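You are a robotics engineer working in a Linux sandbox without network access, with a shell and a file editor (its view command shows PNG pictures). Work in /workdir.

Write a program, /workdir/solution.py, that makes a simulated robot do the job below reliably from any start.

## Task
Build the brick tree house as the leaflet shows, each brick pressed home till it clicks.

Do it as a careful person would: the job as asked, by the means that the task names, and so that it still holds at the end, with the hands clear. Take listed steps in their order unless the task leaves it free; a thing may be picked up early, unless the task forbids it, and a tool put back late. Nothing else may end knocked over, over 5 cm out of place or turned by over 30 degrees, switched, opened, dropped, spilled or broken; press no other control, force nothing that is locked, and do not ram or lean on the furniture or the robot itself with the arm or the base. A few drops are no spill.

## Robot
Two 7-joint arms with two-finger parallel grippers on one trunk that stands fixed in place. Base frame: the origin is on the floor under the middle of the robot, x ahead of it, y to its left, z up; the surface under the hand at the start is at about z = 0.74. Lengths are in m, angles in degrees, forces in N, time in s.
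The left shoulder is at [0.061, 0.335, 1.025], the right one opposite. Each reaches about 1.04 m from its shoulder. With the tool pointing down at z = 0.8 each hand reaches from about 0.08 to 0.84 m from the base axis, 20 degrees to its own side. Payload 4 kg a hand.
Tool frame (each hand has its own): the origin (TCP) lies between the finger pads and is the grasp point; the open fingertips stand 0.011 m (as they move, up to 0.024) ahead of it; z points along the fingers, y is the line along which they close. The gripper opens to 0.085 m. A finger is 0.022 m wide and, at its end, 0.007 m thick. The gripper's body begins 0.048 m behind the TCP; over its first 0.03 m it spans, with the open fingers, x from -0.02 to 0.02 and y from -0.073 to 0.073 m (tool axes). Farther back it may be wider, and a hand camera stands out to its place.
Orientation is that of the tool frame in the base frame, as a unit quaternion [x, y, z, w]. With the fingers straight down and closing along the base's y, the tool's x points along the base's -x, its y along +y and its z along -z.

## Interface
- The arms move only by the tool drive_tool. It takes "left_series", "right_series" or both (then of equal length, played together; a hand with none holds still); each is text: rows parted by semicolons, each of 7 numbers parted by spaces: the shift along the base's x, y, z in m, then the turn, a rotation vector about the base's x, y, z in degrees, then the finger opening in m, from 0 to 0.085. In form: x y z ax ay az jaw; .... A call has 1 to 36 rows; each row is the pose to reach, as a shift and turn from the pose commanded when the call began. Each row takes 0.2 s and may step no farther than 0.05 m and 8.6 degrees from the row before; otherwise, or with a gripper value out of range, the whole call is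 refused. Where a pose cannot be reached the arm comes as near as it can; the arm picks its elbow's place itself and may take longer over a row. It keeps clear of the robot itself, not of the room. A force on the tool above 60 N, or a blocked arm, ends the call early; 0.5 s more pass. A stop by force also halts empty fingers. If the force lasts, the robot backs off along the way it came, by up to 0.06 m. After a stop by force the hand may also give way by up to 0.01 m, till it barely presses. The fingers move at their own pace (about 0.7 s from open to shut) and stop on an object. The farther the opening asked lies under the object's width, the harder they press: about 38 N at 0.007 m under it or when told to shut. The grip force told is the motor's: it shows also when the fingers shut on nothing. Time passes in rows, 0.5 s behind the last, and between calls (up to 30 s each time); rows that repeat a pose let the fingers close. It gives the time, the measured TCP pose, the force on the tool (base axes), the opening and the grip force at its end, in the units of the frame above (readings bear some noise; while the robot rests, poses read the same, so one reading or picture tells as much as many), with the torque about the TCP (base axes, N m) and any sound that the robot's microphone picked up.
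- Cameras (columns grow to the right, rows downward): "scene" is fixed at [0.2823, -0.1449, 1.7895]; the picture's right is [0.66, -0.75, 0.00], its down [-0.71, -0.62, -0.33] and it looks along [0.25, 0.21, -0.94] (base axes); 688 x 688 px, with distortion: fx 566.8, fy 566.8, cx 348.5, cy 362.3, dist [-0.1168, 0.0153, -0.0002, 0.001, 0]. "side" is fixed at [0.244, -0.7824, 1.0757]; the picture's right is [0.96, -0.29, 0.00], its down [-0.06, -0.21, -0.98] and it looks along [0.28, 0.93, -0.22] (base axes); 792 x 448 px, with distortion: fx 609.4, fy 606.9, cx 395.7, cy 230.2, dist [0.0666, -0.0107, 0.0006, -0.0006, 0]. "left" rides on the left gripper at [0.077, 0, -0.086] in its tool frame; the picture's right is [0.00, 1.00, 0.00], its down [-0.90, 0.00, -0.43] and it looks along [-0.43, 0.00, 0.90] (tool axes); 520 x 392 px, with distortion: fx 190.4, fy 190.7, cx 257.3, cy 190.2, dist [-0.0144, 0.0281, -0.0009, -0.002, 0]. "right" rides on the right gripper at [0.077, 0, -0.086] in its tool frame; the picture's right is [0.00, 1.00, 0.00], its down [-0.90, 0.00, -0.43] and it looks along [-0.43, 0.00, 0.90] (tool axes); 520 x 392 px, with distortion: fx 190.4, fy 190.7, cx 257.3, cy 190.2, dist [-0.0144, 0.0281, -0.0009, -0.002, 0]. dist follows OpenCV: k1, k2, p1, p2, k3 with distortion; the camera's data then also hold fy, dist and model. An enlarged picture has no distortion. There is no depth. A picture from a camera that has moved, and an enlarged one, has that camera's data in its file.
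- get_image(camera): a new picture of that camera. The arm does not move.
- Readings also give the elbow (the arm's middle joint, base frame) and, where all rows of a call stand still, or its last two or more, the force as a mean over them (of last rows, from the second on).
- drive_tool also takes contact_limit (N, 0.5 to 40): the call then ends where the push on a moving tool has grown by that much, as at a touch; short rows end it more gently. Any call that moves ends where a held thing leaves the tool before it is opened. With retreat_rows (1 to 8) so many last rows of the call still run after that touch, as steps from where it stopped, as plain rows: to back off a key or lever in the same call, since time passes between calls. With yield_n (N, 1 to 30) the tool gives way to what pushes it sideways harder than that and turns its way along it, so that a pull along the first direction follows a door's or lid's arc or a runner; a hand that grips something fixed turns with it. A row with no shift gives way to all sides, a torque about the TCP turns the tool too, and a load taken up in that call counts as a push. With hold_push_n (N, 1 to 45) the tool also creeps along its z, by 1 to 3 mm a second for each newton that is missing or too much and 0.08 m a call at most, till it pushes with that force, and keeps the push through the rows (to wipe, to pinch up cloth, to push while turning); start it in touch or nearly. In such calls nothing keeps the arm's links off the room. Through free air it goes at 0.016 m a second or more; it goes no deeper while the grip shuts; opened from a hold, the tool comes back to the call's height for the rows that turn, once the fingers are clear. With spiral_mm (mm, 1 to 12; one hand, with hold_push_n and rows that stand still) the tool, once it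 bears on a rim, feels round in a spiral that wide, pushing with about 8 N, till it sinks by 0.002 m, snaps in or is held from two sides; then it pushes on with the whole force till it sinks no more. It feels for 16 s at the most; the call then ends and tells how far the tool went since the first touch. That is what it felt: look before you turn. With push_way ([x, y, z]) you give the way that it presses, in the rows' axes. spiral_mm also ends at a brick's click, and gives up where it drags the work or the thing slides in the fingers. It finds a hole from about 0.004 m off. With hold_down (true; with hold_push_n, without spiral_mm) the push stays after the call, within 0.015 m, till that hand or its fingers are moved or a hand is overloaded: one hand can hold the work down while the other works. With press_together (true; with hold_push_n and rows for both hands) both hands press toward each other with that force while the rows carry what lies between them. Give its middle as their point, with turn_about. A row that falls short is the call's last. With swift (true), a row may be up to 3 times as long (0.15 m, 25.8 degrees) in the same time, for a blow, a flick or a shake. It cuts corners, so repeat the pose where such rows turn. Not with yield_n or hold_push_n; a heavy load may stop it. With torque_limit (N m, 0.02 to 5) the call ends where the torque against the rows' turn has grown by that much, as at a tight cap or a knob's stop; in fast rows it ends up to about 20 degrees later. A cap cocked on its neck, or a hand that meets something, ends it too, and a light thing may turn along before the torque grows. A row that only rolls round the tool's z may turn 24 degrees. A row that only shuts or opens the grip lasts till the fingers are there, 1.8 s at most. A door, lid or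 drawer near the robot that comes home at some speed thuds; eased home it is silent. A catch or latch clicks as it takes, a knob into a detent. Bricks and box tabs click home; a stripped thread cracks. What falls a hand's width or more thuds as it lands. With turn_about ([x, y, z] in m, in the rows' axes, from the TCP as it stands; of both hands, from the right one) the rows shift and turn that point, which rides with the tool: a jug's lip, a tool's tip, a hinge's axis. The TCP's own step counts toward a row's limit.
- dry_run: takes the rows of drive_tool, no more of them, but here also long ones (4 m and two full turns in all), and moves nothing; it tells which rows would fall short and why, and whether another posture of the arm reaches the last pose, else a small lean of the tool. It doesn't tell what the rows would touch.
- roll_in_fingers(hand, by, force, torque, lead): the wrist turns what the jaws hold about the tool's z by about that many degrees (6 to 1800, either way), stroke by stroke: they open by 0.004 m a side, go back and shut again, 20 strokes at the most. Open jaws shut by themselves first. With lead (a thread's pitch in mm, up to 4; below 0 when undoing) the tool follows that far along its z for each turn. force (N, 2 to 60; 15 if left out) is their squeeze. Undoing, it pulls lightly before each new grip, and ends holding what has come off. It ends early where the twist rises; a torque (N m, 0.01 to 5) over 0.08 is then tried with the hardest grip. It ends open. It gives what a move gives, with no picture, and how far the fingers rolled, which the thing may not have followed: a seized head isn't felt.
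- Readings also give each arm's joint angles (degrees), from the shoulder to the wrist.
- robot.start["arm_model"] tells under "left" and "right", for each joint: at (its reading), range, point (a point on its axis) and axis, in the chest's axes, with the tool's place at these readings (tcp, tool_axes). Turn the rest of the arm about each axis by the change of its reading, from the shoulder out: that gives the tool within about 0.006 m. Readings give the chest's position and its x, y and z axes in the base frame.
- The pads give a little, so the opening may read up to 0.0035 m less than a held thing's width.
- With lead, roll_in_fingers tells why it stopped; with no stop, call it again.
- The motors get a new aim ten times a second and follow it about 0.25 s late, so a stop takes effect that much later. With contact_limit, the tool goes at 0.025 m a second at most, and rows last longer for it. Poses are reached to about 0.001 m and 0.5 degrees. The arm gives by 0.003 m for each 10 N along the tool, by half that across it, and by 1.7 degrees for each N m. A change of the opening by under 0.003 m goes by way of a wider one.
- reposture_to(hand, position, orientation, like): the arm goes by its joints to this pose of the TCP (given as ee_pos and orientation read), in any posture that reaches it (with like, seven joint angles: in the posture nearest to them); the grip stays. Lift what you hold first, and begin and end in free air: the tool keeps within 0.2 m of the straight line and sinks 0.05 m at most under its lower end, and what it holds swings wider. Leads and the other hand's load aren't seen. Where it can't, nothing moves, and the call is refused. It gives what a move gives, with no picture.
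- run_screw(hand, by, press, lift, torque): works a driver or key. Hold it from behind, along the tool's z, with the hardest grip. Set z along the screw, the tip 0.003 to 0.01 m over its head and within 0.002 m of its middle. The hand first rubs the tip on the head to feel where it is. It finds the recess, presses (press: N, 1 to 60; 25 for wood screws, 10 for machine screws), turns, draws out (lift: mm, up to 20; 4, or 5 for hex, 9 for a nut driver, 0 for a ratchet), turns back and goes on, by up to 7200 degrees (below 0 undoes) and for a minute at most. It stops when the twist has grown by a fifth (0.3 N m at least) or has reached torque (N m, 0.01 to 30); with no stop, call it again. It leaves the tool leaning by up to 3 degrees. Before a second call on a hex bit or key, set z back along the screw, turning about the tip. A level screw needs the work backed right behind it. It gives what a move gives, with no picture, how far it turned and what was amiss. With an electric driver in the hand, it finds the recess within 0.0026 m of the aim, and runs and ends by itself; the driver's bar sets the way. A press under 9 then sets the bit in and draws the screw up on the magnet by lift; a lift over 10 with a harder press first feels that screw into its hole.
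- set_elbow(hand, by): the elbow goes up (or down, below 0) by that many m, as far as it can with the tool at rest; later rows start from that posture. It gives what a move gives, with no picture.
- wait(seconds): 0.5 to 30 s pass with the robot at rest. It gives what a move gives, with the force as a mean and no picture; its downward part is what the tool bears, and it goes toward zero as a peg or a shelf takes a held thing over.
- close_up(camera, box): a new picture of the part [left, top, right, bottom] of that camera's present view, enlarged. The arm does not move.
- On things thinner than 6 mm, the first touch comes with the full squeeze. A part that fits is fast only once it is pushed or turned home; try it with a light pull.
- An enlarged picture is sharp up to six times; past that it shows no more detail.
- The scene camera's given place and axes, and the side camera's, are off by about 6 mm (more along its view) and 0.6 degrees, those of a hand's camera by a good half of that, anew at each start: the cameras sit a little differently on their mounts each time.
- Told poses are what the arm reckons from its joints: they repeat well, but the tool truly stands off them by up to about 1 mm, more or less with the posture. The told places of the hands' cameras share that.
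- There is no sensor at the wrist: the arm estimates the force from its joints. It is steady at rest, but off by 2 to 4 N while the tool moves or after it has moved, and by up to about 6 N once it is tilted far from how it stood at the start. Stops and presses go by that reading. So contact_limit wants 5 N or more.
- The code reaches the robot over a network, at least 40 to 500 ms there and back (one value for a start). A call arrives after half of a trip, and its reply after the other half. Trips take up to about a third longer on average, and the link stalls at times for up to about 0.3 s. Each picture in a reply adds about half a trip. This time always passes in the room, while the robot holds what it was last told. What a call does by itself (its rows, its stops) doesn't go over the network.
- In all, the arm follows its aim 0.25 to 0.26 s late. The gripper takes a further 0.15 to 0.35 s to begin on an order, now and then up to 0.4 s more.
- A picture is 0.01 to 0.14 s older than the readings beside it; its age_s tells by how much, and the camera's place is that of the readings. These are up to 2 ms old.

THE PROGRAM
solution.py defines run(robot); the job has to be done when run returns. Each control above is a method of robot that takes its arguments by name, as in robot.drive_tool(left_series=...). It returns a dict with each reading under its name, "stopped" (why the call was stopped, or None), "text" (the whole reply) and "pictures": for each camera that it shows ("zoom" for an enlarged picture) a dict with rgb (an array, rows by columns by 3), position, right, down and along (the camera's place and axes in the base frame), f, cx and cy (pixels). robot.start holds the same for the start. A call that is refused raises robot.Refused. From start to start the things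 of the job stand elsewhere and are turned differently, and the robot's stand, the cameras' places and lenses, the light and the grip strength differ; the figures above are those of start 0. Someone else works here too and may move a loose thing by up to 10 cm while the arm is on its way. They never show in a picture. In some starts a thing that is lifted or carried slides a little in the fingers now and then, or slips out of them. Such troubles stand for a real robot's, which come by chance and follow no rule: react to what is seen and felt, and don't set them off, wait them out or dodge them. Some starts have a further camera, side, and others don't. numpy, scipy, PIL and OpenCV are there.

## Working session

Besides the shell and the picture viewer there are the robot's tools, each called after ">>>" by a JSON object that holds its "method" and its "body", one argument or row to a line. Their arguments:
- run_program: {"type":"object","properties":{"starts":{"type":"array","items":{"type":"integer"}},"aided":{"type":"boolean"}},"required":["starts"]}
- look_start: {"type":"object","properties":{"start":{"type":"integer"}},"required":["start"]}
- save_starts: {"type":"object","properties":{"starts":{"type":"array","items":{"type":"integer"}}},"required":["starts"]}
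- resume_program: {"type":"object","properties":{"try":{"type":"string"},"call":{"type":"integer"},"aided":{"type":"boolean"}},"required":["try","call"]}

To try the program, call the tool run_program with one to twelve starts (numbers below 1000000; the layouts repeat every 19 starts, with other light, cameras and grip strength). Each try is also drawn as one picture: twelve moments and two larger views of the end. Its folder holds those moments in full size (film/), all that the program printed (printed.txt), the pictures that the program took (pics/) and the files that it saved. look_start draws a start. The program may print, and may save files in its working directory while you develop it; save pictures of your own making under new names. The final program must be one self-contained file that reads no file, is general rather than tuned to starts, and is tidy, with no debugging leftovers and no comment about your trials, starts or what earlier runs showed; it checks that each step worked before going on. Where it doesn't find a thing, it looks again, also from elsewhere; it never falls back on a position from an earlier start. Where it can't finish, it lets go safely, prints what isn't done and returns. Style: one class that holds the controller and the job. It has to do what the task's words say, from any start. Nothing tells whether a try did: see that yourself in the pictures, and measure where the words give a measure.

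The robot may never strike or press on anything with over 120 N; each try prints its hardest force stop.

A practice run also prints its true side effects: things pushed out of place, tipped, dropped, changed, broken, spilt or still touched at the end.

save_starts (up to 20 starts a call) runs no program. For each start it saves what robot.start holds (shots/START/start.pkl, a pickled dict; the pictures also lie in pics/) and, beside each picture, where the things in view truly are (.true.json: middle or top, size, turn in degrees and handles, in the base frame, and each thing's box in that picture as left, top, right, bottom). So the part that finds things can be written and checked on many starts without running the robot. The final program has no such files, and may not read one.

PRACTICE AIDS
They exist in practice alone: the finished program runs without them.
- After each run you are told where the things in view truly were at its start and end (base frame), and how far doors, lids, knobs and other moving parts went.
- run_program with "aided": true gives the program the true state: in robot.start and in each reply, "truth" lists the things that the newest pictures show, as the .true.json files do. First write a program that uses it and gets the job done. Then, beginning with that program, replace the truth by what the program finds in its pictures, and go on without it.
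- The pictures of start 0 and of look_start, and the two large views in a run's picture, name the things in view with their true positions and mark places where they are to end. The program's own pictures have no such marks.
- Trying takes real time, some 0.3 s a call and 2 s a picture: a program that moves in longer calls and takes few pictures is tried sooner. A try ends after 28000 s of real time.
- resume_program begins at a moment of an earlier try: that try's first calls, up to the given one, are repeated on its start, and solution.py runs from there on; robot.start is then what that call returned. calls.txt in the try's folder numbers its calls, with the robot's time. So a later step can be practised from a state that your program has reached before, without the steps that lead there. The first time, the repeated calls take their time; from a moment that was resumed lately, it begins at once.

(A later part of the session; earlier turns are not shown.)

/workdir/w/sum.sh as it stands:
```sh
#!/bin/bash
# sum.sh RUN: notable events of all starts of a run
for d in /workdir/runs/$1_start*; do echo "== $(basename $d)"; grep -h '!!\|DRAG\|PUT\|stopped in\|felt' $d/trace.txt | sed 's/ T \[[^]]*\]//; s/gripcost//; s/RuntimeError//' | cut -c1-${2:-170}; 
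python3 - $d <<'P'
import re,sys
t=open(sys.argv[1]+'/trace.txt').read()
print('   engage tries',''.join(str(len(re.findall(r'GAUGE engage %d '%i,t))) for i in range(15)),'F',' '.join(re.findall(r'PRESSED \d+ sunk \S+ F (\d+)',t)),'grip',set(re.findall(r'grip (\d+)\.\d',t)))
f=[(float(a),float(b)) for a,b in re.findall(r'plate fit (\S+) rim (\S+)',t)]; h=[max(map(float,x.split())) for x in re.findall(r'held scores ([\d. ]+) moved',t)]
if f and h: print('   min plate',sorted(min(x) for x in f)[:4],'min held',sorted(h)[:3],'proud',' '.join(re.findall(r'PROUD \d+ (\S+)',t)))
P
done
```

>>> {"method": "run_program", "body": {
  "starts": [41,47,48,50,51,57,58,59,42,43]
}}

```text
start 41: the program ran to its end; ended at 729 s after 497 calls; force stops 0; side effects: none; picture: runs/021_start41/film.png
truly, at the start (base frame, m): green base plate middle [0.656, 0.232, 0.756], turned -76.0 degrees; brown two-by-two brick middle [0.46, 0.556, 0.756], turned -55.0 degrees; brown two-by-two brick middle [0.467, 0.471, 0.758], turned -118.0 degrees; brown two-by-two brick middle [0.661, -0.153, 0.763], turned 44.0 degrees; brown two-by-two brick middle [0.559, 0.397, 0.763], turned 133.0 degrees; orange two-by-eight building plate middle [0.743, 0.052, 0.756], turned -130.0 degrees; red two-by-four brick middle [0.792, 0.19, 0.763], turned -134.0 degrees; brown two-by-two brick middle [0.734, 0.401, 0.763], turned -48.0 degrees; yellow two-by-two brick middle [0.635, 0.52, 0.763], turned -60.0 degrees; red two-by-two brick middle [0.466, -0.057, 0.757], turned 92.0 degrees; brown two-by-two brick middle [0.812, 0.368, 0.763], turned -32.0 degrees; blue two-by-two sloped brick middle [0.768, 0.472, 0.763], turned 2.0 degrees; blue two-by-two sloped brick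 middle [0.637, -0.079, 0.763], turned 25.0 degrees; green two-by-six brick middle [0.49, 0.167, 0.763], turned -19.0 degrees; light green two-by-four brick middle [0.521, -0.05, 0.763], turned 90.0 degrees; green two-by-two brick middle [0.569, -0.167, 0.763], turned -135.0 degrees
truly, at the end (base frame, m): green base plate middle [0.653, 0.23, 0.756], turned -78.0 degrees; brown two-by-two brick middle [0.643, 0.277, 0.833], turned 12.0 degrees; brown two-by-two brick middle [0.643, 0.277, 0.788], turned -168.0 degrees; brown two-by-two brick middle [0.643, 0.277, 0.814], turned 12.0 degrees; brown two-by-two brick middle [0.663, 0.183, 0.769], turned 102.0 degrees; orange two-by-eight building plate middle [0.653, 0.23, 0.801], turned -78.0 degrees; red two-by-four brick middle [0.66, 0.198, 0.814], turned 102.0 degrees; brown two-by-two brick middle [0.643, 0.277, 0.769], turned -168.0 degrees; yellow two-by-two brick middle [0.663, 0.183, 0.833], turned -168.0 degrees; red two-by-two brick middle [0.656, 0.214, 0.833], turned -168.0 degrees; brown two-by-two brick middle [0.663, 0.183, 0.788], turned -78.0 degrees; blue two-by-two sloped brick middle [0.663, 0.182, 0.852], turned -78.0 degrees; blue two-by-two sloped brick middle [0.656, 0.214, 0.852], turned 102.0 degrees; green two-by-six brick middle [0.643, 0.277, 0.852], turned -78.0 degrees; light green two-by-four brick middle [0.643, 0.277, 0.872], turned 102.0 degrees; green two-by-two brick middle [0.643, 0.277, 0.891], turned -168.0 degrees
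Trying again: the red 2x2 doesn't find its studs.
The tree house is built: every part clicked home and was seen in its place.
real 1358 cpu 86 sim 729 pics 91 calls 497

start 47: the program ran to its end; ended at 702 s after 496 calls; force stops 0; side effects: none; picture: runs/021_start47/film.png
truly, at the start (base frame, m): green base plate middle [0.458, 0.05, 0.753], turned 80.0 degrees; brown two-by-two brick middle [0.74, 0.469, 0.763], turned 111.0 degrees; brown two-by-two brick middle [0.681, 0.293, 0.763], turned -106.0 degrees; brown two-by-two brick middle [0.463, -0.092, 0.752], turned 73.0 degrees; brown two-by-two brick middle [0.714, 0.091, 0.763], turned -60.0 degrees; orange two-by-eight building plate middle [0.785, -0.201, 0.756], turned 29.0 degrees; red two-by-four brick middle [0.719, 0.201, 0.763], turned 71.0 degrees; brown two-by-two brick middle [0.789, 0.179, 0.763], turned 78.0 degrees; yellow two-by-two brick middle [0.577, 0.243, 0.763], turned -80.0 degrees; red two-by-two brick middle [0.562, 0.044, 0.763], turned 90.0 degrees; brown two-by-two brick middle [0.487, 0.333, 0.763], turned -4.0 degrees; blue two-by-two sloped brick middle [0.803, 0.501, 0.763], turned -120.0 degrees; blue two-by-two sloped brick middle [0.628, -0.269, 0.763], turned 117.0 degrees; green two-by-six brick middle [0.645, 0.524, 0.763], turned -8.0 degrees; light green two-by-four brick middle [0.596, -0.02, 0.763], turned -87.0 degrees; green two-by-two brick middle [0.598, 0.13, 0.763], turned 62.0 degrees
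truly, at the end (base frame, m): green base plate middle [0.553, 0.017, 0.756], turned 79.0 degrees; brown two-by-two brick middle [0.544, -0.03, 0.788], turned -11.0 degrees; brown two-by-two brick middle [0.544, -0.03, 0.769], turned 169.0 degrees; brown two-by-two brick middle [0.562, 0.065, 0.814], turned -11.0 degrees; brown two-by-two brick middle [0.562, 0.065, 0.788], turned -101.0 degrees; orange two-by-eight building plate middle [0.553, 0.017, 0.801], turned 79.0 degrees; red two-by-four brick middle [0.547, -0.014, 0.814], turned -101.0 degrees; brown two-by-two brick middle [0.562, 0.065, 0.833], turned -11.0 degrees; yellow two-by-two brick middle [0.544, -0.03, 0.833], turned 169.0 degrees; red two-by-two brick middle [0.55, 0.002, 0.833], turned 79.0 degrees; brown two-by-two brick middle [0.562, 0.065, 0.769], turned -101.0 degrees; blue two-by-two sloped brick middle [0.55, 0.002, 0.852], turned 79.0 degrees; blue two-by-two sloped brick middle [0.544, -0.03, 0.852], turned -100.0 degrees; green two-by-six brick middle [0.562, 0.065, 0.852], turned -101.0 degrees; light green two-by-four brick middle [0.562, 0.065, 0.872], turned -101.0 degrees; green two-by-two brick middle [0.562, 0.065, 0.891], turned 79.0 degrees
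The tree house is built: every part clicked home and was seen in its place.
real 1277 cpu 94 sim 702 pics 86 calls 496

start 48: the program ran to its end; ended at 861 s after 558 calls; force stops 0; side effects: none; picture: runs/021_start48/film.png
truly, at the start (base frame, m): green base plate middle [0.536, 0.155, 0.756], turned -123.0 degrees; brown two-by-two brick middle [0.502, 0.518, 0.763], turned -9.0 degrees; brown two-by-two brick middle [0.494, 0.427, 0.763], turned 119.0 degrees; brown two-by-two brick middle [0.813, -0.068, 0.763], turned -150.0 degrees; brown two-by-two brick middle [0.691, 0.348, 0.763], turned -23.0 degrees; orange two-by-eight building plate middle [0.634, -0.275, 0.756], turned -165.0 degrees; red two-by-four brick middle [0.604, -0.113, 0.763], turned 160.0 degrees; brown two-by-two brick middle [0.522, 0.366, 0.763], turned 124.0 degrees; yellow two-by-two brick middle [0.649, 0.499, 0.763], turned -19.0 degrees; red two-by-two brick middle [0.578, -0.202, 0.763], turned -63.0 degrees; brown two-by-two brick middle [0.707, 0.235, 0.763], turned 112.0 degrees; blue two-by-two sloped brick middle [0.791, 0.31, 0.763], turned -74.0 degrees; blue two-by-two sloped brick middle [0.461, -0.064, 0.752], turned 117.0 degrees; green two-by-six brick middle [0.819, 0.179, 0.763], turned -105.0 degrees; light green two-by-four brick middle [0.791, -0.154, 0.763], turned -169.0 degrees; green two-by-two brick middle [0.738, 0.099, 0.763], turned -165.0 degrees
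truly, at the end (base frame, m): green base plate middle [0.585, 0.142, 0.756], turned -134.0 degrees; brown two-by-two brick middle [0.619, 0.177, 0.769], turned -134.0 degrees; brown two-by-two brick middle [0.619, 0.177, 0.814], turned 136.0 degrees; brown two-by-two brick middle [0.619, 0.177, 0.833], turned -134.0 degrees; brown two-by-two brick middle [0.552, 0.108, 0.769], turned 46.0 degrees; orange two-by-eight building plate middle [0.585, 0.142, 0.801], turned -134.0 degrees; red two-by-four brick middle [0.563, 0.119, 0.814], turned -134.0 degrees; brown two-by-two brick middle [0.619, 0.177, 0.788], turned -134.0 degrees; yellow two-by-two brick middle [0.552, 0.108, 0.833], turned 46.0 degrees; red two-by-two brick middle [0.574, 0.131, 0.833], turned -44.0 degrees; brown two-by-two brick middle [0.552, 0.108, 0.788], turned 136.0 degrees; blue two-by-two sloped brick middle [0.574, 0.131, 0.852], turned 46.0 degrees; blue two-by-two sloped brick middle [0.552, 0.108, 0.852], turned -134.0 degrees; green two-by-six brick middle [0.619, 0.177, 0.852], turned -134.0 degrees; light green two-by-four brick middle [0.619, 0.177, 0.872], turned -134.0 degrees; green two-by-two brick middle [0.619, 0.177, 0.891], turned -134.0 degrees
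Trying again: the brown 2x2 can't be lined up.
The tree house is built: every part clicked home and was seen in its place.
real 1548 cpu 159 sim 860 pics 106 calls 558

start 50: the program ran to its end; ended at 792 s after 533 calls; force stops 0; side effects: none; picture: runs/021_start50/film.png
truly, at the start (base frame, m): green base plate middle [0.843, 0.024, 0.755], turned -137.0 degrees; brown two-by-two brick middle [0.469, 0.312, 0.758], turned -126.0 degrees; brown two-by-two brick middle [0.664, 0.574, 0.763], turned -114.0 degrees; brown two-by-two brick middle [0.704, 0.063, 0.763], turned 126.0 degrees; brown two-by-two brick middle [0.761, 0.222, 0.763], turned 26.0 degrees; orange two-by-eight building plate middle [0.718, -0.155, 0.756], turned -154.0 degrees; red two-by-four brick middle [0.497, 0.171, 0.763], turned -147.0 degrees; brown two-by-two brick middle [0.632, 0.16, 0.763], turned 89.0 degrees; yellow two-by-two brick middle [0.533, 0.534, 0.763], turned 83.0 degrees; red two-by-two brick middle [0.611, -0.235, 0.763], turned -107.0 degrees; brown two-by-two brick middle [0.492, 0.448, 0.763], turned 81.0 degrees; blue two-by-two sloped brick middle [0.588, 0.228, 0.763], turned 155.0 degrees; blue two-by-two sloped brick middle [0.595, -0.162, 0.763], turned 83.0 degrees; green two-by-six brick middle [0.797, 0.574, 0.763], turned -98.0 degrees; light green two-by-four brick middle [0.61, 0.099, 0.763], turned 85.0 degrees; green two-by-two brick middle [0.487, -0.152, 0.763], turned 113.0 degrees
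truly, at the end (base frame, m): green base plate middle [0.605, 0.016, 0.756], turned -137.0 degrees; brown two-by-two brick middle [0.64, 0.048, 0.833], turned -137.0 degrees; brown two-by-two brick middle [0.57, -0.017, 0.788], turned -137.0 degrees; brown two-by-two brick middle [0.64, 0.048, 0.769], turned -137.0 degrees; brown two-by-two brick middle [0.64, 0.048, 0.814], turned 43.0 degrees; orange two-by-eight building plate middle [0.605, 0.016, 0.801], turned -137.0 degrees; red two-by-four brick middle [0.582, -0.006, 0.814], turned -137.0 degrees; brown two-by-two brick middle [0.64, 0.048, 0.788], turned -137.0 degrees; yellow two-by-two brick middle [0.57, -0.017, 0.833], turned 133.0 degrees; red two-by-two brick middle [0.593, 0.005, 0.833], turned -137.0 degrees; brown two-by-two brick middle [0.57, -0.017, 0.769], turned 133.0 degrees; blue two-by-two sloped brick middle [0.57, -0.017, 0.852], turned -137.0 degrees; blue two-by-two sloped brick middle [0.594, 0.005, 0.853], turned 43.0 degrees; green two-by-six brick middle [0.64, 0.048, 0.852], turned 43.0 degrees; light green two-by-four brick middle [0.64, 0.048, 0.872], turned 43.0 degrees; green two-by-two brick middle [0.64, 0.048, 0.891], turned -137.0 degrees
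The tree house is built: every part clicked home and was seen in its place.
real 1461 cpu 103 sim 792 pics 90 calls 533

start 51: the program ran to its end; ended at 580 s after 442 calls; force stops 0; side effects: none; picture: runs/021_start51/film.png
truly, at the start (base frame, m): green base plate middle [0.616, 0.091, 0.756], turned 91.0 degrees; brown two-by-two brick middle [0.478, 0.363, 0.763], turned -149.0 degrees; brown two-by-two brick middle [0.55, 0.509, 0.763], turned 167.0 degrees; brown two-by-two brick middle [0.522, -0.025, 0.763], turned -175.0 degrees; brown two-by-two brick middle [0.631, 0.431, 0.763], turned 67.0 degrees; orange two-by-eight building plate middle [0.788, -0.293, 0.756], turned -39.0 degrees; red two-by-four brick middle [0.61, -0.098, 0.763], turned 86.0 degrees; brown two-by-two brick middle [0.707, 0.183, 0.763], turned -35.0 degrees; yellow two-by-two brick middle [0.505, 0.207, 0.763], turned -141.0 degrees; red two-by-two brick middle [0.755, -0.103, 0.763], turned -65.0 degrees; brown two-by-two brick middle [0.464, 0.279, 0.758], turned -175.0 degrees; blue two-by-two sloped brick middle [0.791, 0.473, 0.763], turned 33.0 degrees; blue two-by-two sloped brick middle [0.469, -0.03, 0.757], turned 3.0 degrees; green two-by-six brick middle [0.57, 0.277, 0.763], turned -5.0 degrees; light green two-by-four brick middle [0.635, -0.228, 0.763], turned -63.0 degrees; green two-by-two brick middle [0.741, 0.081, 0.763], turned -62.0 degrees
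truly, at the end (base frame, m): green base plate middle [0.616, 0.089, 0.756], turned 91.0 degrees; brown two-by-two brick middle [0.615, 0.137, 0.769], turned -178.0 degrees; brown two-by-two brick middle [0.615, 0.137, 0.788], turned 1.0 degrees; brown two-by-two brick middle [0.618, 0.041, 0.788], turned 91.0 degrees; brown two-by-two brick middle [0.618, 0.041, 0.769], turned 1.0 degrees; orange two-by-eight building plate middle [0.617, 0.089, 0.801], turned 91.0 degrees; red two-by-four brick middle [0.617, 0.057, 0.814], turned 91.0 degrees; brown two-by-two brick middle [0.615, 0.137, 0.814], turned -88.0 degrees; yellow two-by-two brick middle [0.618, 0.041, 0.833], turned -179.0 degrees; red two-by-two brick middle [0.617, 0.073, 0.833], turned 1.0 degrees; brown two-by-two brick middle [0.615, 0.137, 0.833], turned 91.0 degrees; blue two-by-two sloped brick middle [0.618, 0.041, 0.852], turned -89.0 degrees; blue two-by-two sloped brick middle [0.617, 0.073, 0.852], turned 91.0 degrees; green two-by-six brick middle [0.616, 0.137, 0.852], turned -88.0 degrees; light green two-by-four brick middle [0.616, 0.137, 0.872], turned 92.0 degrees; green two-by-two brick middle [0.616, 0.137, 0.891], turned -88.0 degrees
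The tree house is built: every part clicked home and was seen in its place.
real 1170 cpu 72 sim 580 pics 79 calls 442

start 57: the program ran to its end; ended at 659 s after 477 calls; force stops 0; side effects: none; picture: runs/021_start57/film.png
truly, at the start (base frame, m): green base plate middle [0.593, 0.019, 0.756], turned -95.0 degrees; brown two-by-two brick middle [0.615, 0.409, 0.763], turned -118.0 degrees; brown two-by-two brick middle [0.521, 0.395, 0.763], turned 26.0 degrees; brown two-by-two brick middle [0.683, -0.064, 0.763], turned -110.0 degrees; brown two-by-two brick middle [0.784, 0.284, 0.763], turned 0.0 degrees; orange two-by-eight building plate middle [0.746, 0.138, 0.756], turned 82.0 degrees; red two-by-four brick middle [0.758, -0.038, 0.763], turned -17.0 degrees; brown two-by-two brick middle [0.826, 0.34, 0.763], turned -21.0 degrees; yellow two-by-two brick middle [0.527, 0.175, 0.763], turned -106.0 degrees; red two-by-two brick middle [0.462, -0.192, 0.752], turned -148.0 degrees; brown two-by-two brick middle [0.462, 0.322, 0.752], turned 13.0 degrees; blue two-by-two sloped brick middle [0.597, 0.162, 0.763], turned -147.0 degrees; blue two-by-two sloped brick middle [0.467, 0.022, 0.757], turned -90.0 degrees; green two-by-six brick middle [0.741, 0.029, 0.763], turned -10.0 degrees; light green two-by-four brick middle [0.569, -0.19, 0.763], turned -140.0 degrees; green two-by-two brick middle [0.491, -0.055, 0.763], turned 63.0 degrees
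truly, at the end (base frame, m): green base plate middle [0.595, 0.02, 0.756], turned -94.0 degrees; brown two-by-two brick middle [0.598, 0.068, 0.769], turned 176.0 degrees; brown two-by-two brick middle [0.591, -0.028, 0.788], turned -94.0 degrees; brown two-by-two brick middle [0.591, -0.028, 0.769], turned -4.0 degrees; brown two-by-two brick middle [0.598, 0.068, 0.814], turned -94.0 degrees; orange two-by-eight building plate middle [0.595, 0.02, 0.801], turned 86.0 degrees; red two-by-four brick middle [0.592, -0.012, 0.814], turned 86.0 degrees; brown two-by-two brick middle [0.598, 0.068, 0.833], turned -94.0 degrees; yellow two-by-two brick middle [0.591, -0.028, 0.833], turned 176.0 degrees; red two-by-two brick middle [0.593, 0.004, 0.833], turned 176.0 degrees; brown two-by-two brick middle [0.598, 0.068, 0.788], turned -94.0 degrees; blue two-by-two sloped brick middle [0.591, -0.028, 0.853], turned -94.0 degrees; blue two-by-two sloped brick middle [0.593, 0.004, 0.852], turned 86.0 degrees; green two-by-six brick middle [0.598, 0.068, 0.852], turned -94.0 degrees; light green two-by-four brick middle [0.598, 0.068, 0.872], turned -94.0 degrees; green two-by-two brick middle [0.598, 0.068, 0.891], turned -4.0 degrees
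Trying again: the brown 2x2 is not between the fingers.
Trying again: the blue slope is not between the fingers.
The tree house is built: every part clicked home and was seen in its place.
real 1259 cpu 87 sim 659 pics 86 calls 477

start 58: the program ran to its end; ended at 880 s after 524 calls; force stops 0; side effects: none; picture: runs/021_start58/film.png
truly, at the start (base frame, m): green base plate middle [0.54, 0.252, 0.756], turned 4.0 degrees; brown two-by-two brick middle [0.733, 0.566, 0.763], turned -52.0 degrees; brown two-by-two brick middle [0.748, 0.258, 0.763], turned -56.0 degrees; brown two-by-two brick middle [0.704, -0.243, 0.763], turned -16.0 degrees; brown two-by-two brick middle [0.829, 0.206, 0.763], turned 75.0 degrees; orange two-by-eight building plate middle [0.617, -0.264, 0.756], turned -97.0 degrees; red two-by-four brick middle [0.477, -0.036, 0.761], turned -50.0 degrees; brown two-by-two brick middle [0.461, 0.115, 0.752], turned 5.0 degrees; yellow two-by-two brick middle [0.713, 0.353, 0.763], turned -13.0 degrees; red two-by-two brick middle [0.765, -0.064, 0.763], turned 96.0 degrees; brown two-by-two brick middle [0.566, 0.54, 0.763], turned -101.0 degrees; blue two-by-two sloped brick middle [0.493, 0.369, 0.763], turned -120.0 degrees; blue two-by-two sloped brick middle [0.684, -0.16, 0.763], turned 161.0 degrees; green two-by-six brick middle [0.734, 0.088, 0.763], turned -34.0 degrees; light green two-by-four brick middle [0.542, 0.098, 0.763], turned 126.0 degrees; green two-by-two brick middle [0.617, 0.027, 0.763], turned -28.0 degrees
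truly, at the end (base frame, m): green base plate middle [0.586, 0.248, 0.756], turned 4.0 degrees; brown two-by-two brick middle [0.634, 0.251, 0.788], turned -86.0 degrees; brown two-by-two brick middle [0.634, 0.251, 0.769], turned -86.0 degrees; brown two-by-two brick middle [0.634, 0.251, 0.814], turned 94.0 degrees; brown two-by-two brick middle [0.634, 0.251, 0.833], turned 94.0 degrees; orange two-by-eight building plate middle [0.586, 0.248, 0.801], turned 4.0 degrees; red two-by-four brick middle [0.555, 0.245, 0.814], turned 4.0 degrees; brown two-by-two brick middle [0.539, 0.244, 0.788], turned 4.0 degrees; yellow two-by-two brick middle [0.539, 0.244, 0.833], turned 4.0 degrees; red two-by-two brick middle [0.571, 0.246, 0.833], turned -176.0 degrees; brown two-by-two brick middle [0.539, 0.244, 0.769], turned -86.0 degrees; blue two-by-two sloped brick middle [0.539, 0.244, 0.852], turned -176.0 degrees; blue two-by-two sloped brick middle [0.571, 0.246, 0.853], turned 4.0 degrees; green two-by-six brick middle [0.634, 0.251, 0.852], turned 4.0 degrees; light green two-by-four brick middle [0.634, 0.251, 0.872], turned -176.0 degrees; green two-by-two brick middle [0.634, 0.251, 0.891], turned 4.0 degrees
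The tree house is built: every part clicked home and was seen in its place.
real 1568 cpu 105 sim 880 pics 90 calls 524

start 59: the program ran to its end; ended at 622 s after 466 calls; force stops 0; side effects: none; picture: runs/021_start59/film.png
truly, at the start (base frame, m): green base plate middle [0.493, 0.126, 0.756], turned 6.0 degrees; brown two-by-two brick middle [0.469, 0.231, 0.757], turned -7.0 degrees; brown two-by-two brick middle [0.705, 0.366, 0.763], turned -33.0 degrees; brown two-by-two brick middle [0.753, -0.092, 0.763], turned -100.0 degrees; brown two-by-two brick middle [0.566, 0.58, 0.763], turned -100.0 degrees; orange two-by-eight building plate middle [0.708, -0.253, 0.756], turned 116.0 degrees; red two-by-four brick middle [0.621, -0.211, 0.763], turned 106.0 degrees; brown two-by-two brick middle [0.647, 0.567, 0.763], turned 156.0 degrees; yellow two-by-two brick middle [0.465, 0.383, 0.752], turned 105.0 degrees; red two-by-two brick middle [0.465, 0.027, 0.757], turned -171.0 degrees; brown two-by-two brick middle [0.534, 0.355, 0.763], turned -81.0 degrees; blue two-by-two sloped brick middle [0.743, 0.511, 0.763], turned -102.0 degrees; blue two-by-two sloped brick middle [0.792, 0.184, 0.763], turned 139.0 degrees; green two-by-six brick middle [0.565, 0.246, 0.763], turned 166.0 degrees; light green two-by-four brick middle [0.83, 0.074, 0.763], turned 112.0 degrees; green two-by-two brick middle [0.699, 0.259, 0.763], turned 97.0 degrees
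truly, at the end (base frame, m): green base plate middle [0.577, 0.128, 0.756], turned 6.0 degrees; brown two-by-two brick middle [0.624, 0.133, 0.833], turned -174.0 degrees; brown two-by-two brick middle [0.529, 0.123, 0.769], turned 6.0 degrees; brown two-by-two brick middle [0.624, 0.133, 0.814], turned -84.0 degrees; brown two-by-two brick middle [0.624, 0.133, 0.788], turned -174.0 degrees; orange two-by-eight building plate middle [0.577, 0.128, 0.801], turned -174.0 degrees; red two-by-four brick middle [0.545, 0.125, 0.814], turned 6.0 degrees; brown two-by-two brick middle [0.529, 0.123, 0.788], turned 96.0 degrees; yellow two-by-two brick middle [0.529, 0.123, 0.833], turned 96.0 degrees; red two-by-two brick middle [0.561, 0.126, 0.833], turned 6.0 degrees; brown two-by-two brick middle [0.624, 0.133, 0.769], turned -84.0 degrees; blue two-by-two sloped brick middle [0.529, 0.123, 0.852], turned -174.0 degrees; blue two-by-two sloped brick middle [0.561, 0.126, 0.852], turned 6.0 degrees; green two-by-six brick middle [0.624, 0.133, 0.852], turned -174.0 degrees; light green two-by-four brick middle [0.624, 0.133, 0.872], turned -174.0 degrees; green two-by-two brick middle [0.624, 0.133, 0.891], turned 96.0 degrees
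The tree house is built: every part clicked home and was seen in its place.
real 1211 cpu 84 sim 622 pics 84 calls 466

start 42: the program ran to its end; ended at 685 s after 532 calls; force stops 0; side effects: none; picture: runs/021_start42/film.png
truly, at the start (base frame, m): green base plate middle [0.516, 0.204, 0.756], turned -34.0 degrees; brown two-by-two brick middle [0.521, 0.353, 0.763], turned -30.0 degrees; brown two-by-two brick middle [0.532, 0.598, 0.763], turned 23.0 degrees; brown two-by-two brick middle [0.764, 0.218, 0.763], turned -107.0 degrees; brown two-by-two brick middle [0.513, 0.534, 0.763], turned 150.0 degrees; orange two-by-eight building plate middle [0.601, -0.161, 0.756], turned -113.0 degrees; red two-by-four brick middle [0.672, 0.151, 0.763], turned 113.0 degrees; brown two-by-two brick middle [0.768, 0.515, 0.763], turned -67.0 degrees; yellow two-by-two brick middle [0.708, 0.339, 0.763], turned 111.0 degrees; red two-by-two brick middle [0.483, 0.041, 0.763], turned -163.0 degrees; brown two-by-two brick middle [0.769, 0.664, 0.763], turned 9.0 degrees; blue two-by-two sloped brick middle [0.532, 0.67, 0.763], turned 2.0 degrees; blue two-by-two sloped brick middle [0.662, 0.012, 0.763], turned 138.0 degrees; green two-by-six brick middle [0.616, 0.613, 0.763], turned -55.0 degrees; light green two-by-four brick middle [0.797, -0.091, 0.763], turned 89.0 degrees; green two-by-two brick middle [0.69, -0.186, 0.763], turned -74.0 degrees
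truly, at the end (base frame, m): green base plate middle [0.584, 0.2, 0.756], turned -30.0 degrees; brown two-by-two brick middle [0.626, 0.177, 0.769], turned -30.0 degrees; brown two-by-two brick middle [0.543, 0.224, 0.769], turned -30.0 degrees; brown two-by-two brick middle [0.543, 0.224, 0.788], turned -120.0 degrees; brown two-by-two brick middle [0.626, 0.177, 0.788], turned 150.0 degrees; orange two-by-eight building plate middle [0.584, 0.2, 0.801], turned -30.0 degrees; red two-by-four brick middle [0.612, 0.185, 0.814], turned 150.0 degrees; brown two-by-two brick middle [0.543, 0.224, 0.814], turned -120.0 degrees; yellow two-by-two brick middle [0.626, 0.177, 0.833], turned 60.0 degrees; red two-by-two brick middle [0.598, 0.192, 0.833], turned -120.0 degrees; brown two-by-two brick middle [0.543, 0.224, 0.833], turned -30.0 degrees; blue two-by-two sloped brick middle [0.626, 0.177, 0.852], turned -30.0 degrees; blue two-by-two sloped brick middle [0.598, 0.192, 0.852], turned 150.0 degrees; green two-by-six brick middle [0.543, 0.224, 0.852], turned -30.0 degrees; light green two-by-four brick middle [0.543, 0.224, 0.872], turned 150.0 degrees; green two-by-two brick middle [0.543, 0.224, 0.891], turned -29.0 degrees
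Trying again: the brown 2x2 is not between the fingers.
The tree house is built: every part clicked home and was seen in its place.
real 1353 cpu 105 sim 685 pics 95 calls 532

start 43: the program ran to its end; ended at 344 s after 234 calls; force stops 0; side effects: none; picture: runs/021_start43/film.png
truly, at the start (base frame, m): green base plate middle [0.724, 0.251, 0.756], turned 8.0 degrees; brown two-by-two brick middle [0.454, 0.305, 0.757], turned -124.0 degrees; brown two-by-two brick middle [0.557, 0.648, 0.763], turned 5.0 degrees; brown two-by-two brick middle [0.784, 0.057, 0.763], turned 83.0 degrees; brown two-by-two brick middle [0.651, 0.56, 0.763], turned 177.0 degrees; orange two-by-eight building plate middle [0.626, 0.101, 0.756], turned 86.0 degrees; red two-by-four brick middle [0.507, 0.004, 0.763], turned 132.0 degrees; brown two-by-two brick middle [0.559, 0.223, 0.763], turned 122.0 degrees; yellow two-by-two brick middle [0.717, 0.454, 0.763], turned 77.0 degrees; red two-by-two brick middle [0.487, 0.133, 0.763], turned 35.0 degrees; brown two-by-two brick middle [0.546, 0.307, 0.763], turned 46.0 degrees; blue two-by-two sloped brick middle [0.57, 0.467, 0.763], turned -159.0 degrees; blue two-by-two sloped brick middle [0.554, -0.089, 0.763], turned -64.0 degrees; green two-by-six brick middle [0.513, 0.398, 0.763], turned 101.0 degrees; light green two-by-four brick middle [0.627, -0.157, 0.763], turned -10.0 degrees; green two-by-two brick middle [0.783, -0.077, 0.763], turned 27.0 degrees
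truly, at the end (base frame, m): green base plate middle [0.653, 0.236, 0.756], turned 7.0 degrees; brown two-by-two brick middle [0.453, 0.305, 0.757], turned -124.0 degrees; brown two-by-two brick middle [0.701, 0.242, 0.769], turned 7.0 degrees; brown two-by-two brick middle [0.784, 0.057, 0.763], turned 83.0 degrees; brown two-by-two brick middle [0.605, 0.229, 0.769], turned -173.0 degrees; orange two-by-eight building plate middle [0.653, 0.236, 0.801], turned -173.0 degrees; red two-by-four brick middle [0.507, 0.004, 0.763], turned 132.0 degrees; brown two-by-two brick middle [0.701, 0.242, 0.788], turned -173.0 degrees; yellow two-by-two brick middle [0.717, 0.454, 0.763], turned 77.0 degrees; red two-by-two brick middle [0.487, 0.133, 0.763], turned 35.0 degrees; brown two-by-two brick middle [0.605, 0.229, 0.788], turned 97.0 degrees; blue two-by-two sloped brick middle [0.57, 0.467, 0.763], turned -159.0 degrees; blue two-by-two sloped brick middle [0.554, -0.089, 0.763], turned -64.0 degrees; green two-by-six brick middle [0.513, 0.398, 0.763], turned 101.0 degrees; light green two-by-four brick middle [0.627, -0.157, 0.763], turned -10.0 degrees; green two-by-two brick middle [0.783, -0.077, 0.763], turned 27.0 degrees
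Trying again: the left hand wouldn't get there.
Trying again: the left hand wouldn't get there.
Trying again: the left hand wouldn't get there.
Trying again: the left hand wouldn't get there.
Trying again: the left hand wouldn't get there.
Trying again: the left hand wouldn't get there.
Stopped: the next step doesn't succeed. Not built in: red 2x4, brown 2x2, yellow 2x2, red 2x2, brown 2x2, blue slope, blue slope, green 2x6, light green 2x4, green 2x2.
real 673 cpu 54 sim 344 pics 38 calls 234
```

```bash
cd /workdir/w; ./sum.sh 021 220
```

```text
== 021_start41
  422 c285     drive set_down left to [578.7  84.9 780.9] err [-0.1  0.8  4.3] 0.4deg F [-1.2, -1.0, 0.7] w 0.0317 J  stopped in row 8 (left hand): the force on the tool changed by as much as was asked; the commanded pos
  464 c316  TAKE brown 2x2@[462 556 756] tilt90 yaw-92 m0.61 left lean 0  0.0 cost 20.6 open 0.048 PUT brown 2x2@[539 564 767] tilt90 yaw20 m0.60
  496 c333  TAKE brown 2x2@[538 564 767] tilt90 yaw21 m0.57 left lean 45  0.1 cost 6.0 open 0.048 PUT brown 2x2@[539 564 761] tilt0 yaw-160 m0.60
   engage tries 111111114111213 F 16 10 15 9 29 26 15 14 8 17 10 14 24 21 24 grip {'28', '27'}
   min plate [0.6, 0.6, 0.63, 0.63] min held [0.56, 0.6, 0.62] proud -0.34 0.22 -0.50 -0.19 1.04 -0.54 -1.19 1.06 0.68 -1.12 -0.35 0.62 -0.36 -0.27 -1.04
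== 021_start42
  112 c61   TAKE red 2x4@[673 150 761] tilt0 yaw113 m0.81 left lean 0  0.0 cost 0.6 open 0.048 PUT red 2x4@[559 -35 761] tilt0 yaw120 m0.60
  127 c71   DRAG base plate@[516 205 755] tilt0 yaw147 m0.60 [66.3  0.5 -0. ]
  134 c75      drive drag left to [515.9 204.5 769.7] err [ 0.   0.1 15.8] 0.3deg F [-1.4, -0.5, 3.2] w 0.0 J  stopped in row 11 (left hand): the force on the tool changed by as much as was asked; the commanded pose now 
  289 c208    PRESSED 4 sunk 4.4 F 31 grip 23.6 !! NO CLICK
  293 c213    !! TAMP
  420 c326  !! drive ('the brown 2x2 is not between the fingers')
  572 c451  TAKE light green 2x4@[796 -90 761] tilt0 yaw89 m0.80 right lean 15  1.0 cost 2.3 open 0.080 PUT light green 2x4@[599 -15 761] tilt0 yaw100 m0.60
  631 c493  TAKE green 2x2@[ 689 -186  761] tilt0 yaw17 m0.83 right lean 8  0.0 cost 0.9 open 0.048 PUT green 2x2@[560 -75 761] tilt0 yaw0 m0.60
   engage tries 221231111241412 F 18 22 16 15 31 25 26 13 17 13 14 25 16 23 30 12 grip {'23', '22', '18', '27'}
   min plate [0.6, 0.6, 0.6, 0.61] min held [0.62, 0.62, 0.64] proud -0.15 0.08 0.46 0.42 3.48 0.90 0.64 -0.87 0.92 0.97 -0.77 0.12 1.03 0.11 0.17 -0.26
== 021_start43
  106 c54     !! UNWIND left hand would fall short: row 25 (row 25: joint 1 at its end (1 is at the shoulder); short by 0.005 m and 2.0 degrees; another posture of the arm reaches the last pose) [94.4, -53.1, 67.6, 105.2
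  109 c57   !! find_plate ("the left hand wouldn't get there")
  122 c65   TAKE brown 2x2@[558 222 761] tilt0 yaw32 m0.83 left lean 0  0.0 cost 0.6 open 0.048 PUT brown 2x2@[632 348 761] tilt0 yaw40 m0.60
  139 c75   DRAG base plate@[723 249 755] tilt0 yaw8 m0.60 [-70.4 -21.6  -0. ]
  146 c79      drive drag left to [723.5 249.4 770.1] err [ 0.1 -0.7 13.9] 0.4deg F [0.4, -0.1, 1.1] w 0.0 J  stopped in row 12 (left hand): the force on the tool changed by as much as was asked; the commanded pose now l
  312 c203    !! UNWIND left hand would fall short: row 6, 7 (row 6: joint 1 at its end (1 is at the shoulder); short by 0.025 m and 5.0 degrees; another posture of the arm reaches the last pose) [167.3, -53.9, 130.9, 62
  324 c209    !! UNWIND left hand would fall short: row 12, 13 (row 12: joint 1 at its end (1 is at the shoulder); short by 0.008 m and 0.0 degrees; another posture of the arm reaches the last pose) [85.5, -35.5, 77.8, 1
  328 c215    !! UNWIND left hand would fall short: row 13 (row 13: joint 1 at its end (1 is at the shoulder); short by 0.041 m and 7.0 degrees; another posture of the arm reaches the last pose) [85.7, -35.5, 77.9, 100.7
  333 c221    !! UNWIND left hand would fall short: row 12, 13 (row 12: joint 1 at its end (1 is at the shoulder); short by 0.004 m and 0.0 degrees; another posture of the arm reaches the last pose) [85.8, -35.6, 77.9, 1
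  338 c227    !! UNWIND left hand would fall short: row 17 (row 17: joint 1 at its end (1 is at the shoulder); short by 0.032 m and 7.0 degrees; another posture of the arm reaches the last pose) [85.8, -35.6, 77.8, 100.6
   engage tries 211110000000000 F 11 13 10 13 19 grip {'33', '34'}
   min plate [0.54, 0.58, 0.6, 0.67] min held [0.71, 0.72, 0.73] proud -0.29 -0.26 -0.30 0.07 -0.06
== 021_start47
  120 c67   TAKE red 2x2@[562  44 761] tilt0 yaw-0 m0.84 right lean 0  0.0 cost 0.8 open 0.048 PUT red 2x2@[ 662 -100  761] tilt0 yaw-40 m0.60
  141 c80   TAKE light green 2x4@[596 -19 761] tilt0 yaw93 m0.78 right lean 0  0.0 cost 0.7 open 0.048 PUT light green 2x4@[ 582 -161  761] tilt0 yaw60 m0.60
  163 c93   TAKE green 2x2@[598 131 761] tilt0 yaw62 m0.81 right lean 8  0.0 cost 0.8 open 0.048 PUT green 2x2@[ 543 -261  761] tilt0 yaw60 m0.60
  180 c103  DRAG base plate@[457  52 752] tilt7 yaw80 m0.60 [ 98.7 -32.8   0. ]
  190 c109     drive drag left to [505.2 127.9 774. ] err [ 0.3 -0.4 11.3] 0.0deg F [-0.8, -0.3, 1.1] w 0.0 J  stopped in row 13 (left hand): the force on the tool changed by as much as was asked; the commanded pose now 
   engage tries 111121121111111 F 11 20 11 17 22 24 12 18 12 11 24 19 10 25 18 grip {'17', '20'}
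   min plate [0.62, 0.63, 0.64, 0.65] min held [0.59, 0.62, 0.63] proud -0.44 -0.53 -0.45 -0.29 -0.01 -0.60 -0.83 0.36 0.67 -0.85 -0.38 0.31 -0.92 -0.02 -1.27
== 021_start48
  110 c57   DRAG base plate@[536 158 755] tilt1 yaw57 m0.60 [52.3 -7.6 -0. ]
  120 c61      drive drag left to [535.6 157.5 770.2] err [-0.8 -0.5 14.7] 0.2deg F [-3.1, 0.5, 1.2] w 0.0 J  stopped in row 11 (left hand): the force on the tool changed by as much as was asked; the commanded pose now l
  576 c406  DRAG green 2x6@[819 181 761] tilt0 yaw75 m0.68 [-116.3  148.8   -0. ]
  588 c410     drive drag left to [810.2 183.3 781.7] err [ 1.5  0.1 16.5] 0.7deg F [-0.3, 1.2, -0.2] w 0.0 J  stopped in row 12 (left hand): the force on the tool changed by as much as was asked; the commanded pose now 
  638 c433  DRAG green 2x6@[819 188 761] tilt0 yaw75 m0.73 [-116.2  141.6   -0. ]
  648 c437     drive drag left to [810.1 190.5 781.7] err [ 0.5  0.4 16.4] 0.2deg F [-2.9, 2.1, -0.7] w 0.0 J  stopped in row 12 (left hand): the force on the tool changed by as much as was asked; the commanded pose now 
  704 c463  DRAG green 2x6@[816 190 761] tilt0 yaw75 m0.74 [-113.1  140.3   -0. ]
   engage tries 211311311111131 F 27 28 12 10 20 23 16 11 11 15 9 16 13 21 11 grip {'36', '35', '37'}
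   min plate [0.13, 0.51, 0.52, 0.52] min held [0.64, 0.65, 0.67] proud 0.73 0.08 2.48 0.30 0.06 -0.09 0.21 0.13 0.76 -0.28 -0.79 -1.03 0.66 0.39 -1.98
== 021_start50
  120 c61   TAKE light green 2x4@[610  99 761] tilt0 yaw84 m0.66 right lean 7  0.0 cost 0.8 open 0.048 PUT light green 2x4@[ 721 -248  761] tilt0 yaw40 m0.60
  147 c76   TAKE brown 2x2@[705  64 761] tilt0 yaw37 m0.82 left lean 7  0.0 cost 0.7 open 0.048 PUT brown 2x2@[685 232 761] tilt0 yaw60 m0.60
  164 c86   DRAG base plate@[844  25 753] tilt5 yaw43 m0.60 [-240.8  -11.8    0. ]
  176 c92      drive drag right to [799.6  18.1 769.8] err [-0.1 -0.6 18.2] 0.2deg F [-0.3, -1.9, 2.5] w 0.0 J  stopped in row 11 (right hand): the force on the tool changed by as much as was asked; the commanded pose no
  358 c221    PRESSED 4 sunk 6.2 F 18 grip 20.1 !! NO CLICK
  363 c226    !! TAMP
  620 c416  TAKE green 2x6@[798 574 761] tilt0 yaw83 m0.84 left lean 30  0.0 cost 3.5 open 0.048 PUT green 2x6@[668 532 761] tilt0 yaw100 m0.60
  722 c484    PRESSED 13 sunk 7.9 F 20 grip 17.8 !! NO CLICK
  727 c489    !! TAMP
   engage tries 111141211111331 F 10 11 15 8 18 24 22 12 15 11 13 16 13 15 20 33 14 grip {'18', '17', '20', '16', '11'}
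   min plate [0.57, 0.58, 0.59, 0.59] min held [0.67, 0.69, 0.7] proud 1.11 0.47 1.88 1.11 2.14 0.95 0.86 0.02 0.16 1.61 0.73 -0.14 0.23 0.21 0.71 0.32 -0.86
== 021_start51
   engage tries 111211212121111 F 7 23 22 15 25 26 12 17 12 20 20 19 16 23 10 grip {'25', '30', '26', '24'}
   min plate [0.49, 0.56, 0.63, 0.65] min held [0.66, 0.66, 0.67] proud -0.24 0.36 -0.11 -0.14 0.59 -0.45 -0.60 0.38 0.40 -0.79 0.14 0.23 -0.78 -0.54 -0.38
== 021_start57
  150 c92   !! drive ('the brown 2x2 is not between the fingers')
  511 c370  !! drive ('the blue slope is not between the fingers')
  511 c370    FREE blue slope 0.0224 [505.3  16.3 922. ] stopped in row 14 (right hand): the held thing left the tool; the commanded pose is now the measured one thud
   engage tries 211211111141111 F 18 14 16 23 32 28 12 12 16 16 22 12 12 26 15 grip {'34', '35', '36'}
   min plate [0.68, 0.68, 0.68, 0.68] min held [0.61, 0.62, 0.64] proud 0.59 0.49 0.91 0.94 0.51 0.41 -0.76 0.78 1.34 -0.73 0.52 1.40 -0.61 0.52 -0.49
== 021_start58
  124 c57   DRAG base plate@[539 252 755] tilt0 yaw4 m0.60 [47.  -4.2 -0. ]
  135 c61      drive drag left to [539.  252.2 769.6] err [-0.1  0.2 15.8] 0.3deg F [0.0, 1.0, 0.8] w 0.0 J  stopped in row 11 (left hand): the force on the tool changed by as much as was asked; the commanded pose now l 
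  289 c164  TAKE orange 2x8@[ 617 -264  754] tilt0 yaw83 m0.79 right lean 0  0.0 cost 0.8 open 0.048 PUT orange 2x8@[ 561 -132  754] tilt0 yaw80 m0.60
  345 c195    PRESSED 4 sunk 5.4 F 17 grip 16.3 !! NO CLICK
  351 c200    !! TAMP
  418 c243  TAKE brown 2x2@[ 704 -244  761] tilt0 yaw74 m0.80 right lean 0  0.0 cost 0.6 open 0.048 PUT brown 2x2@[541 -92 761] tilt0 yaw160 m0.60
  553 c325  TAKE red 2x2@[765 -64 761] tilt0 yaw6 m0.79 right lean 15  0.0 cost 1.2 open 0.048 PUT red 2x2@[581 -52 761] tilt0 yaw40 m0.60
  693 c410  TAKE blue slope@[ 684 -160  761] tilt0 yaw161 m0.81 right lean 0  0.0 cost 0.7 open 0.048 PUT blue slope@[581 -52 761] tilt0 yaw-140 m0.60
   engage tries 112111511111122 F 16 16 12 11 17 23 26 20 14 17 11 17 12 16 24 15 grip {'16', '19', '9', '17'}
   min plate [0.56, 0.57, 0.59, 0.6] min held [0.64, 0.64, 0.65] proud -0.36 -0.31 0.23 0.06 3.22 0.81 0.86 -0.26 0.37 0.19 0.28 -0.20 -0.15 0.27 0.49 -1.82
== 021_start59
  100 c57   DRAG base plate@[493 126 755] tilt0 yaw6 m0.60 [89.9  2.6 -0. ]
  109 c61      drive drag left to [504.9 127.8 770. ] err [ 0.1 -0.4 15.6] 0.4deg F [2.5, 1.4, -1.0] w 0.0 J  stopped in row 11 (left hand): the force on the tool changed by as much as was asked; the commanded pose now l
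  540 c405  TAKE light green 2x4@[831  75 761] tilt0 yaw112 m0.69 left lean 30  1.0 cost 5.4 open 0.080 PUT light green 2x4@[579 -31 761] tilt0 yaw120 m0.60
   engage tries 212111211121411 F 18 9 12 16 19 25 11 11 15 13 17 12 12 25 16 grip {'19', '21', '18'}
   min plate [0.57, 0.59, 0.6, 0.6] min held [0.62, 0.65, 0.67] proud 0.51 0.34 1.16 0.28 0.06 0.73 0.22 0.03 1.54 0.97 -0.74 0.62 0.12 1.21 -1.70
```

```bash
cd /workdir/runs/021_start43; grep -n "PROUD 4" trace.txt; sed -n '/PROUD 4/,$p' trace.txt | cut -c1-330
```

```text
171:  312 c202    PROUD 4 -0.06 scores ['0.72', '0.73'] clicks 5 real 631 cpu 54
  312 c202    PROUD 4 -0.06 scores ['0.72', '0.73'] clicks 5 real 631 cpu 54
  312 c203    !! UNWIND left hand would fall short: row 6, 7 (row 6: joint 1 at its end (1 is at the shoulder); short by 0.025 m and 5.0 degrees; another posture of the arm reaches the last pose) [167.3, -53.9, 130.9, 62.8, 38.9, 78.6, -38.2]
  321 c206    FREE None 0.0853 [ 360.2  499.9 1020.1] None None
  324 c209    !! UNWIND left hand would fall short: row 12, 13 (row 12: joint 1 at its end (1 is at the shoulder); short by 0.008 m and 0.0 degrees; another posture of the arm reaches the last pose) [85.5, -35.5, 77.8, 100.7, 34.5, 87.9, 88.5]
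  326 c212    FREE None 0.0853 [ 360.   500.5 1020.4] None None
  328 c215    !! UNWIND left hand would fall short: row 13 (row 13: joint 1 at its end (1 is at the shoulder); short by 0.041 m and 7.0 degrees; another posture of the arm reaches the last pose) [85.7, -35.5, 77.9, 100.7, 34.6, 88.0, 88.3]
  331 c218    FREE None 0.0853 [ 360.6  500.4 1019.8] None None
  333 c221    !! UNWIND left hand would fall short: row 12, 13 (row 12: joint 1 at its end (1 is at the shoulder); short by 0.004 m and 0.0 degrees; another posture of the arm reaches the last pose) [85.8, -35.6, 77.9, 100.6, 34.7, 88.1, 88.3]
  336 c224    FREE None 0.0853 [ 360.3  500.  1020. ] None None
  338 c227    !! UNWIND left hand would fall short: row 17 (row 17: joint 1 at its end (1 is at the shoulder); short by 0.032 m and 7.0 degrees; another posture of the arm reaches the last pose) [85.8, -35.6, 77.8, 100.6, 34.7, 88.1, 88.1]
  340 c230    FREE None 0.0853 [ 360.6  499.8 1020.2] None None
```

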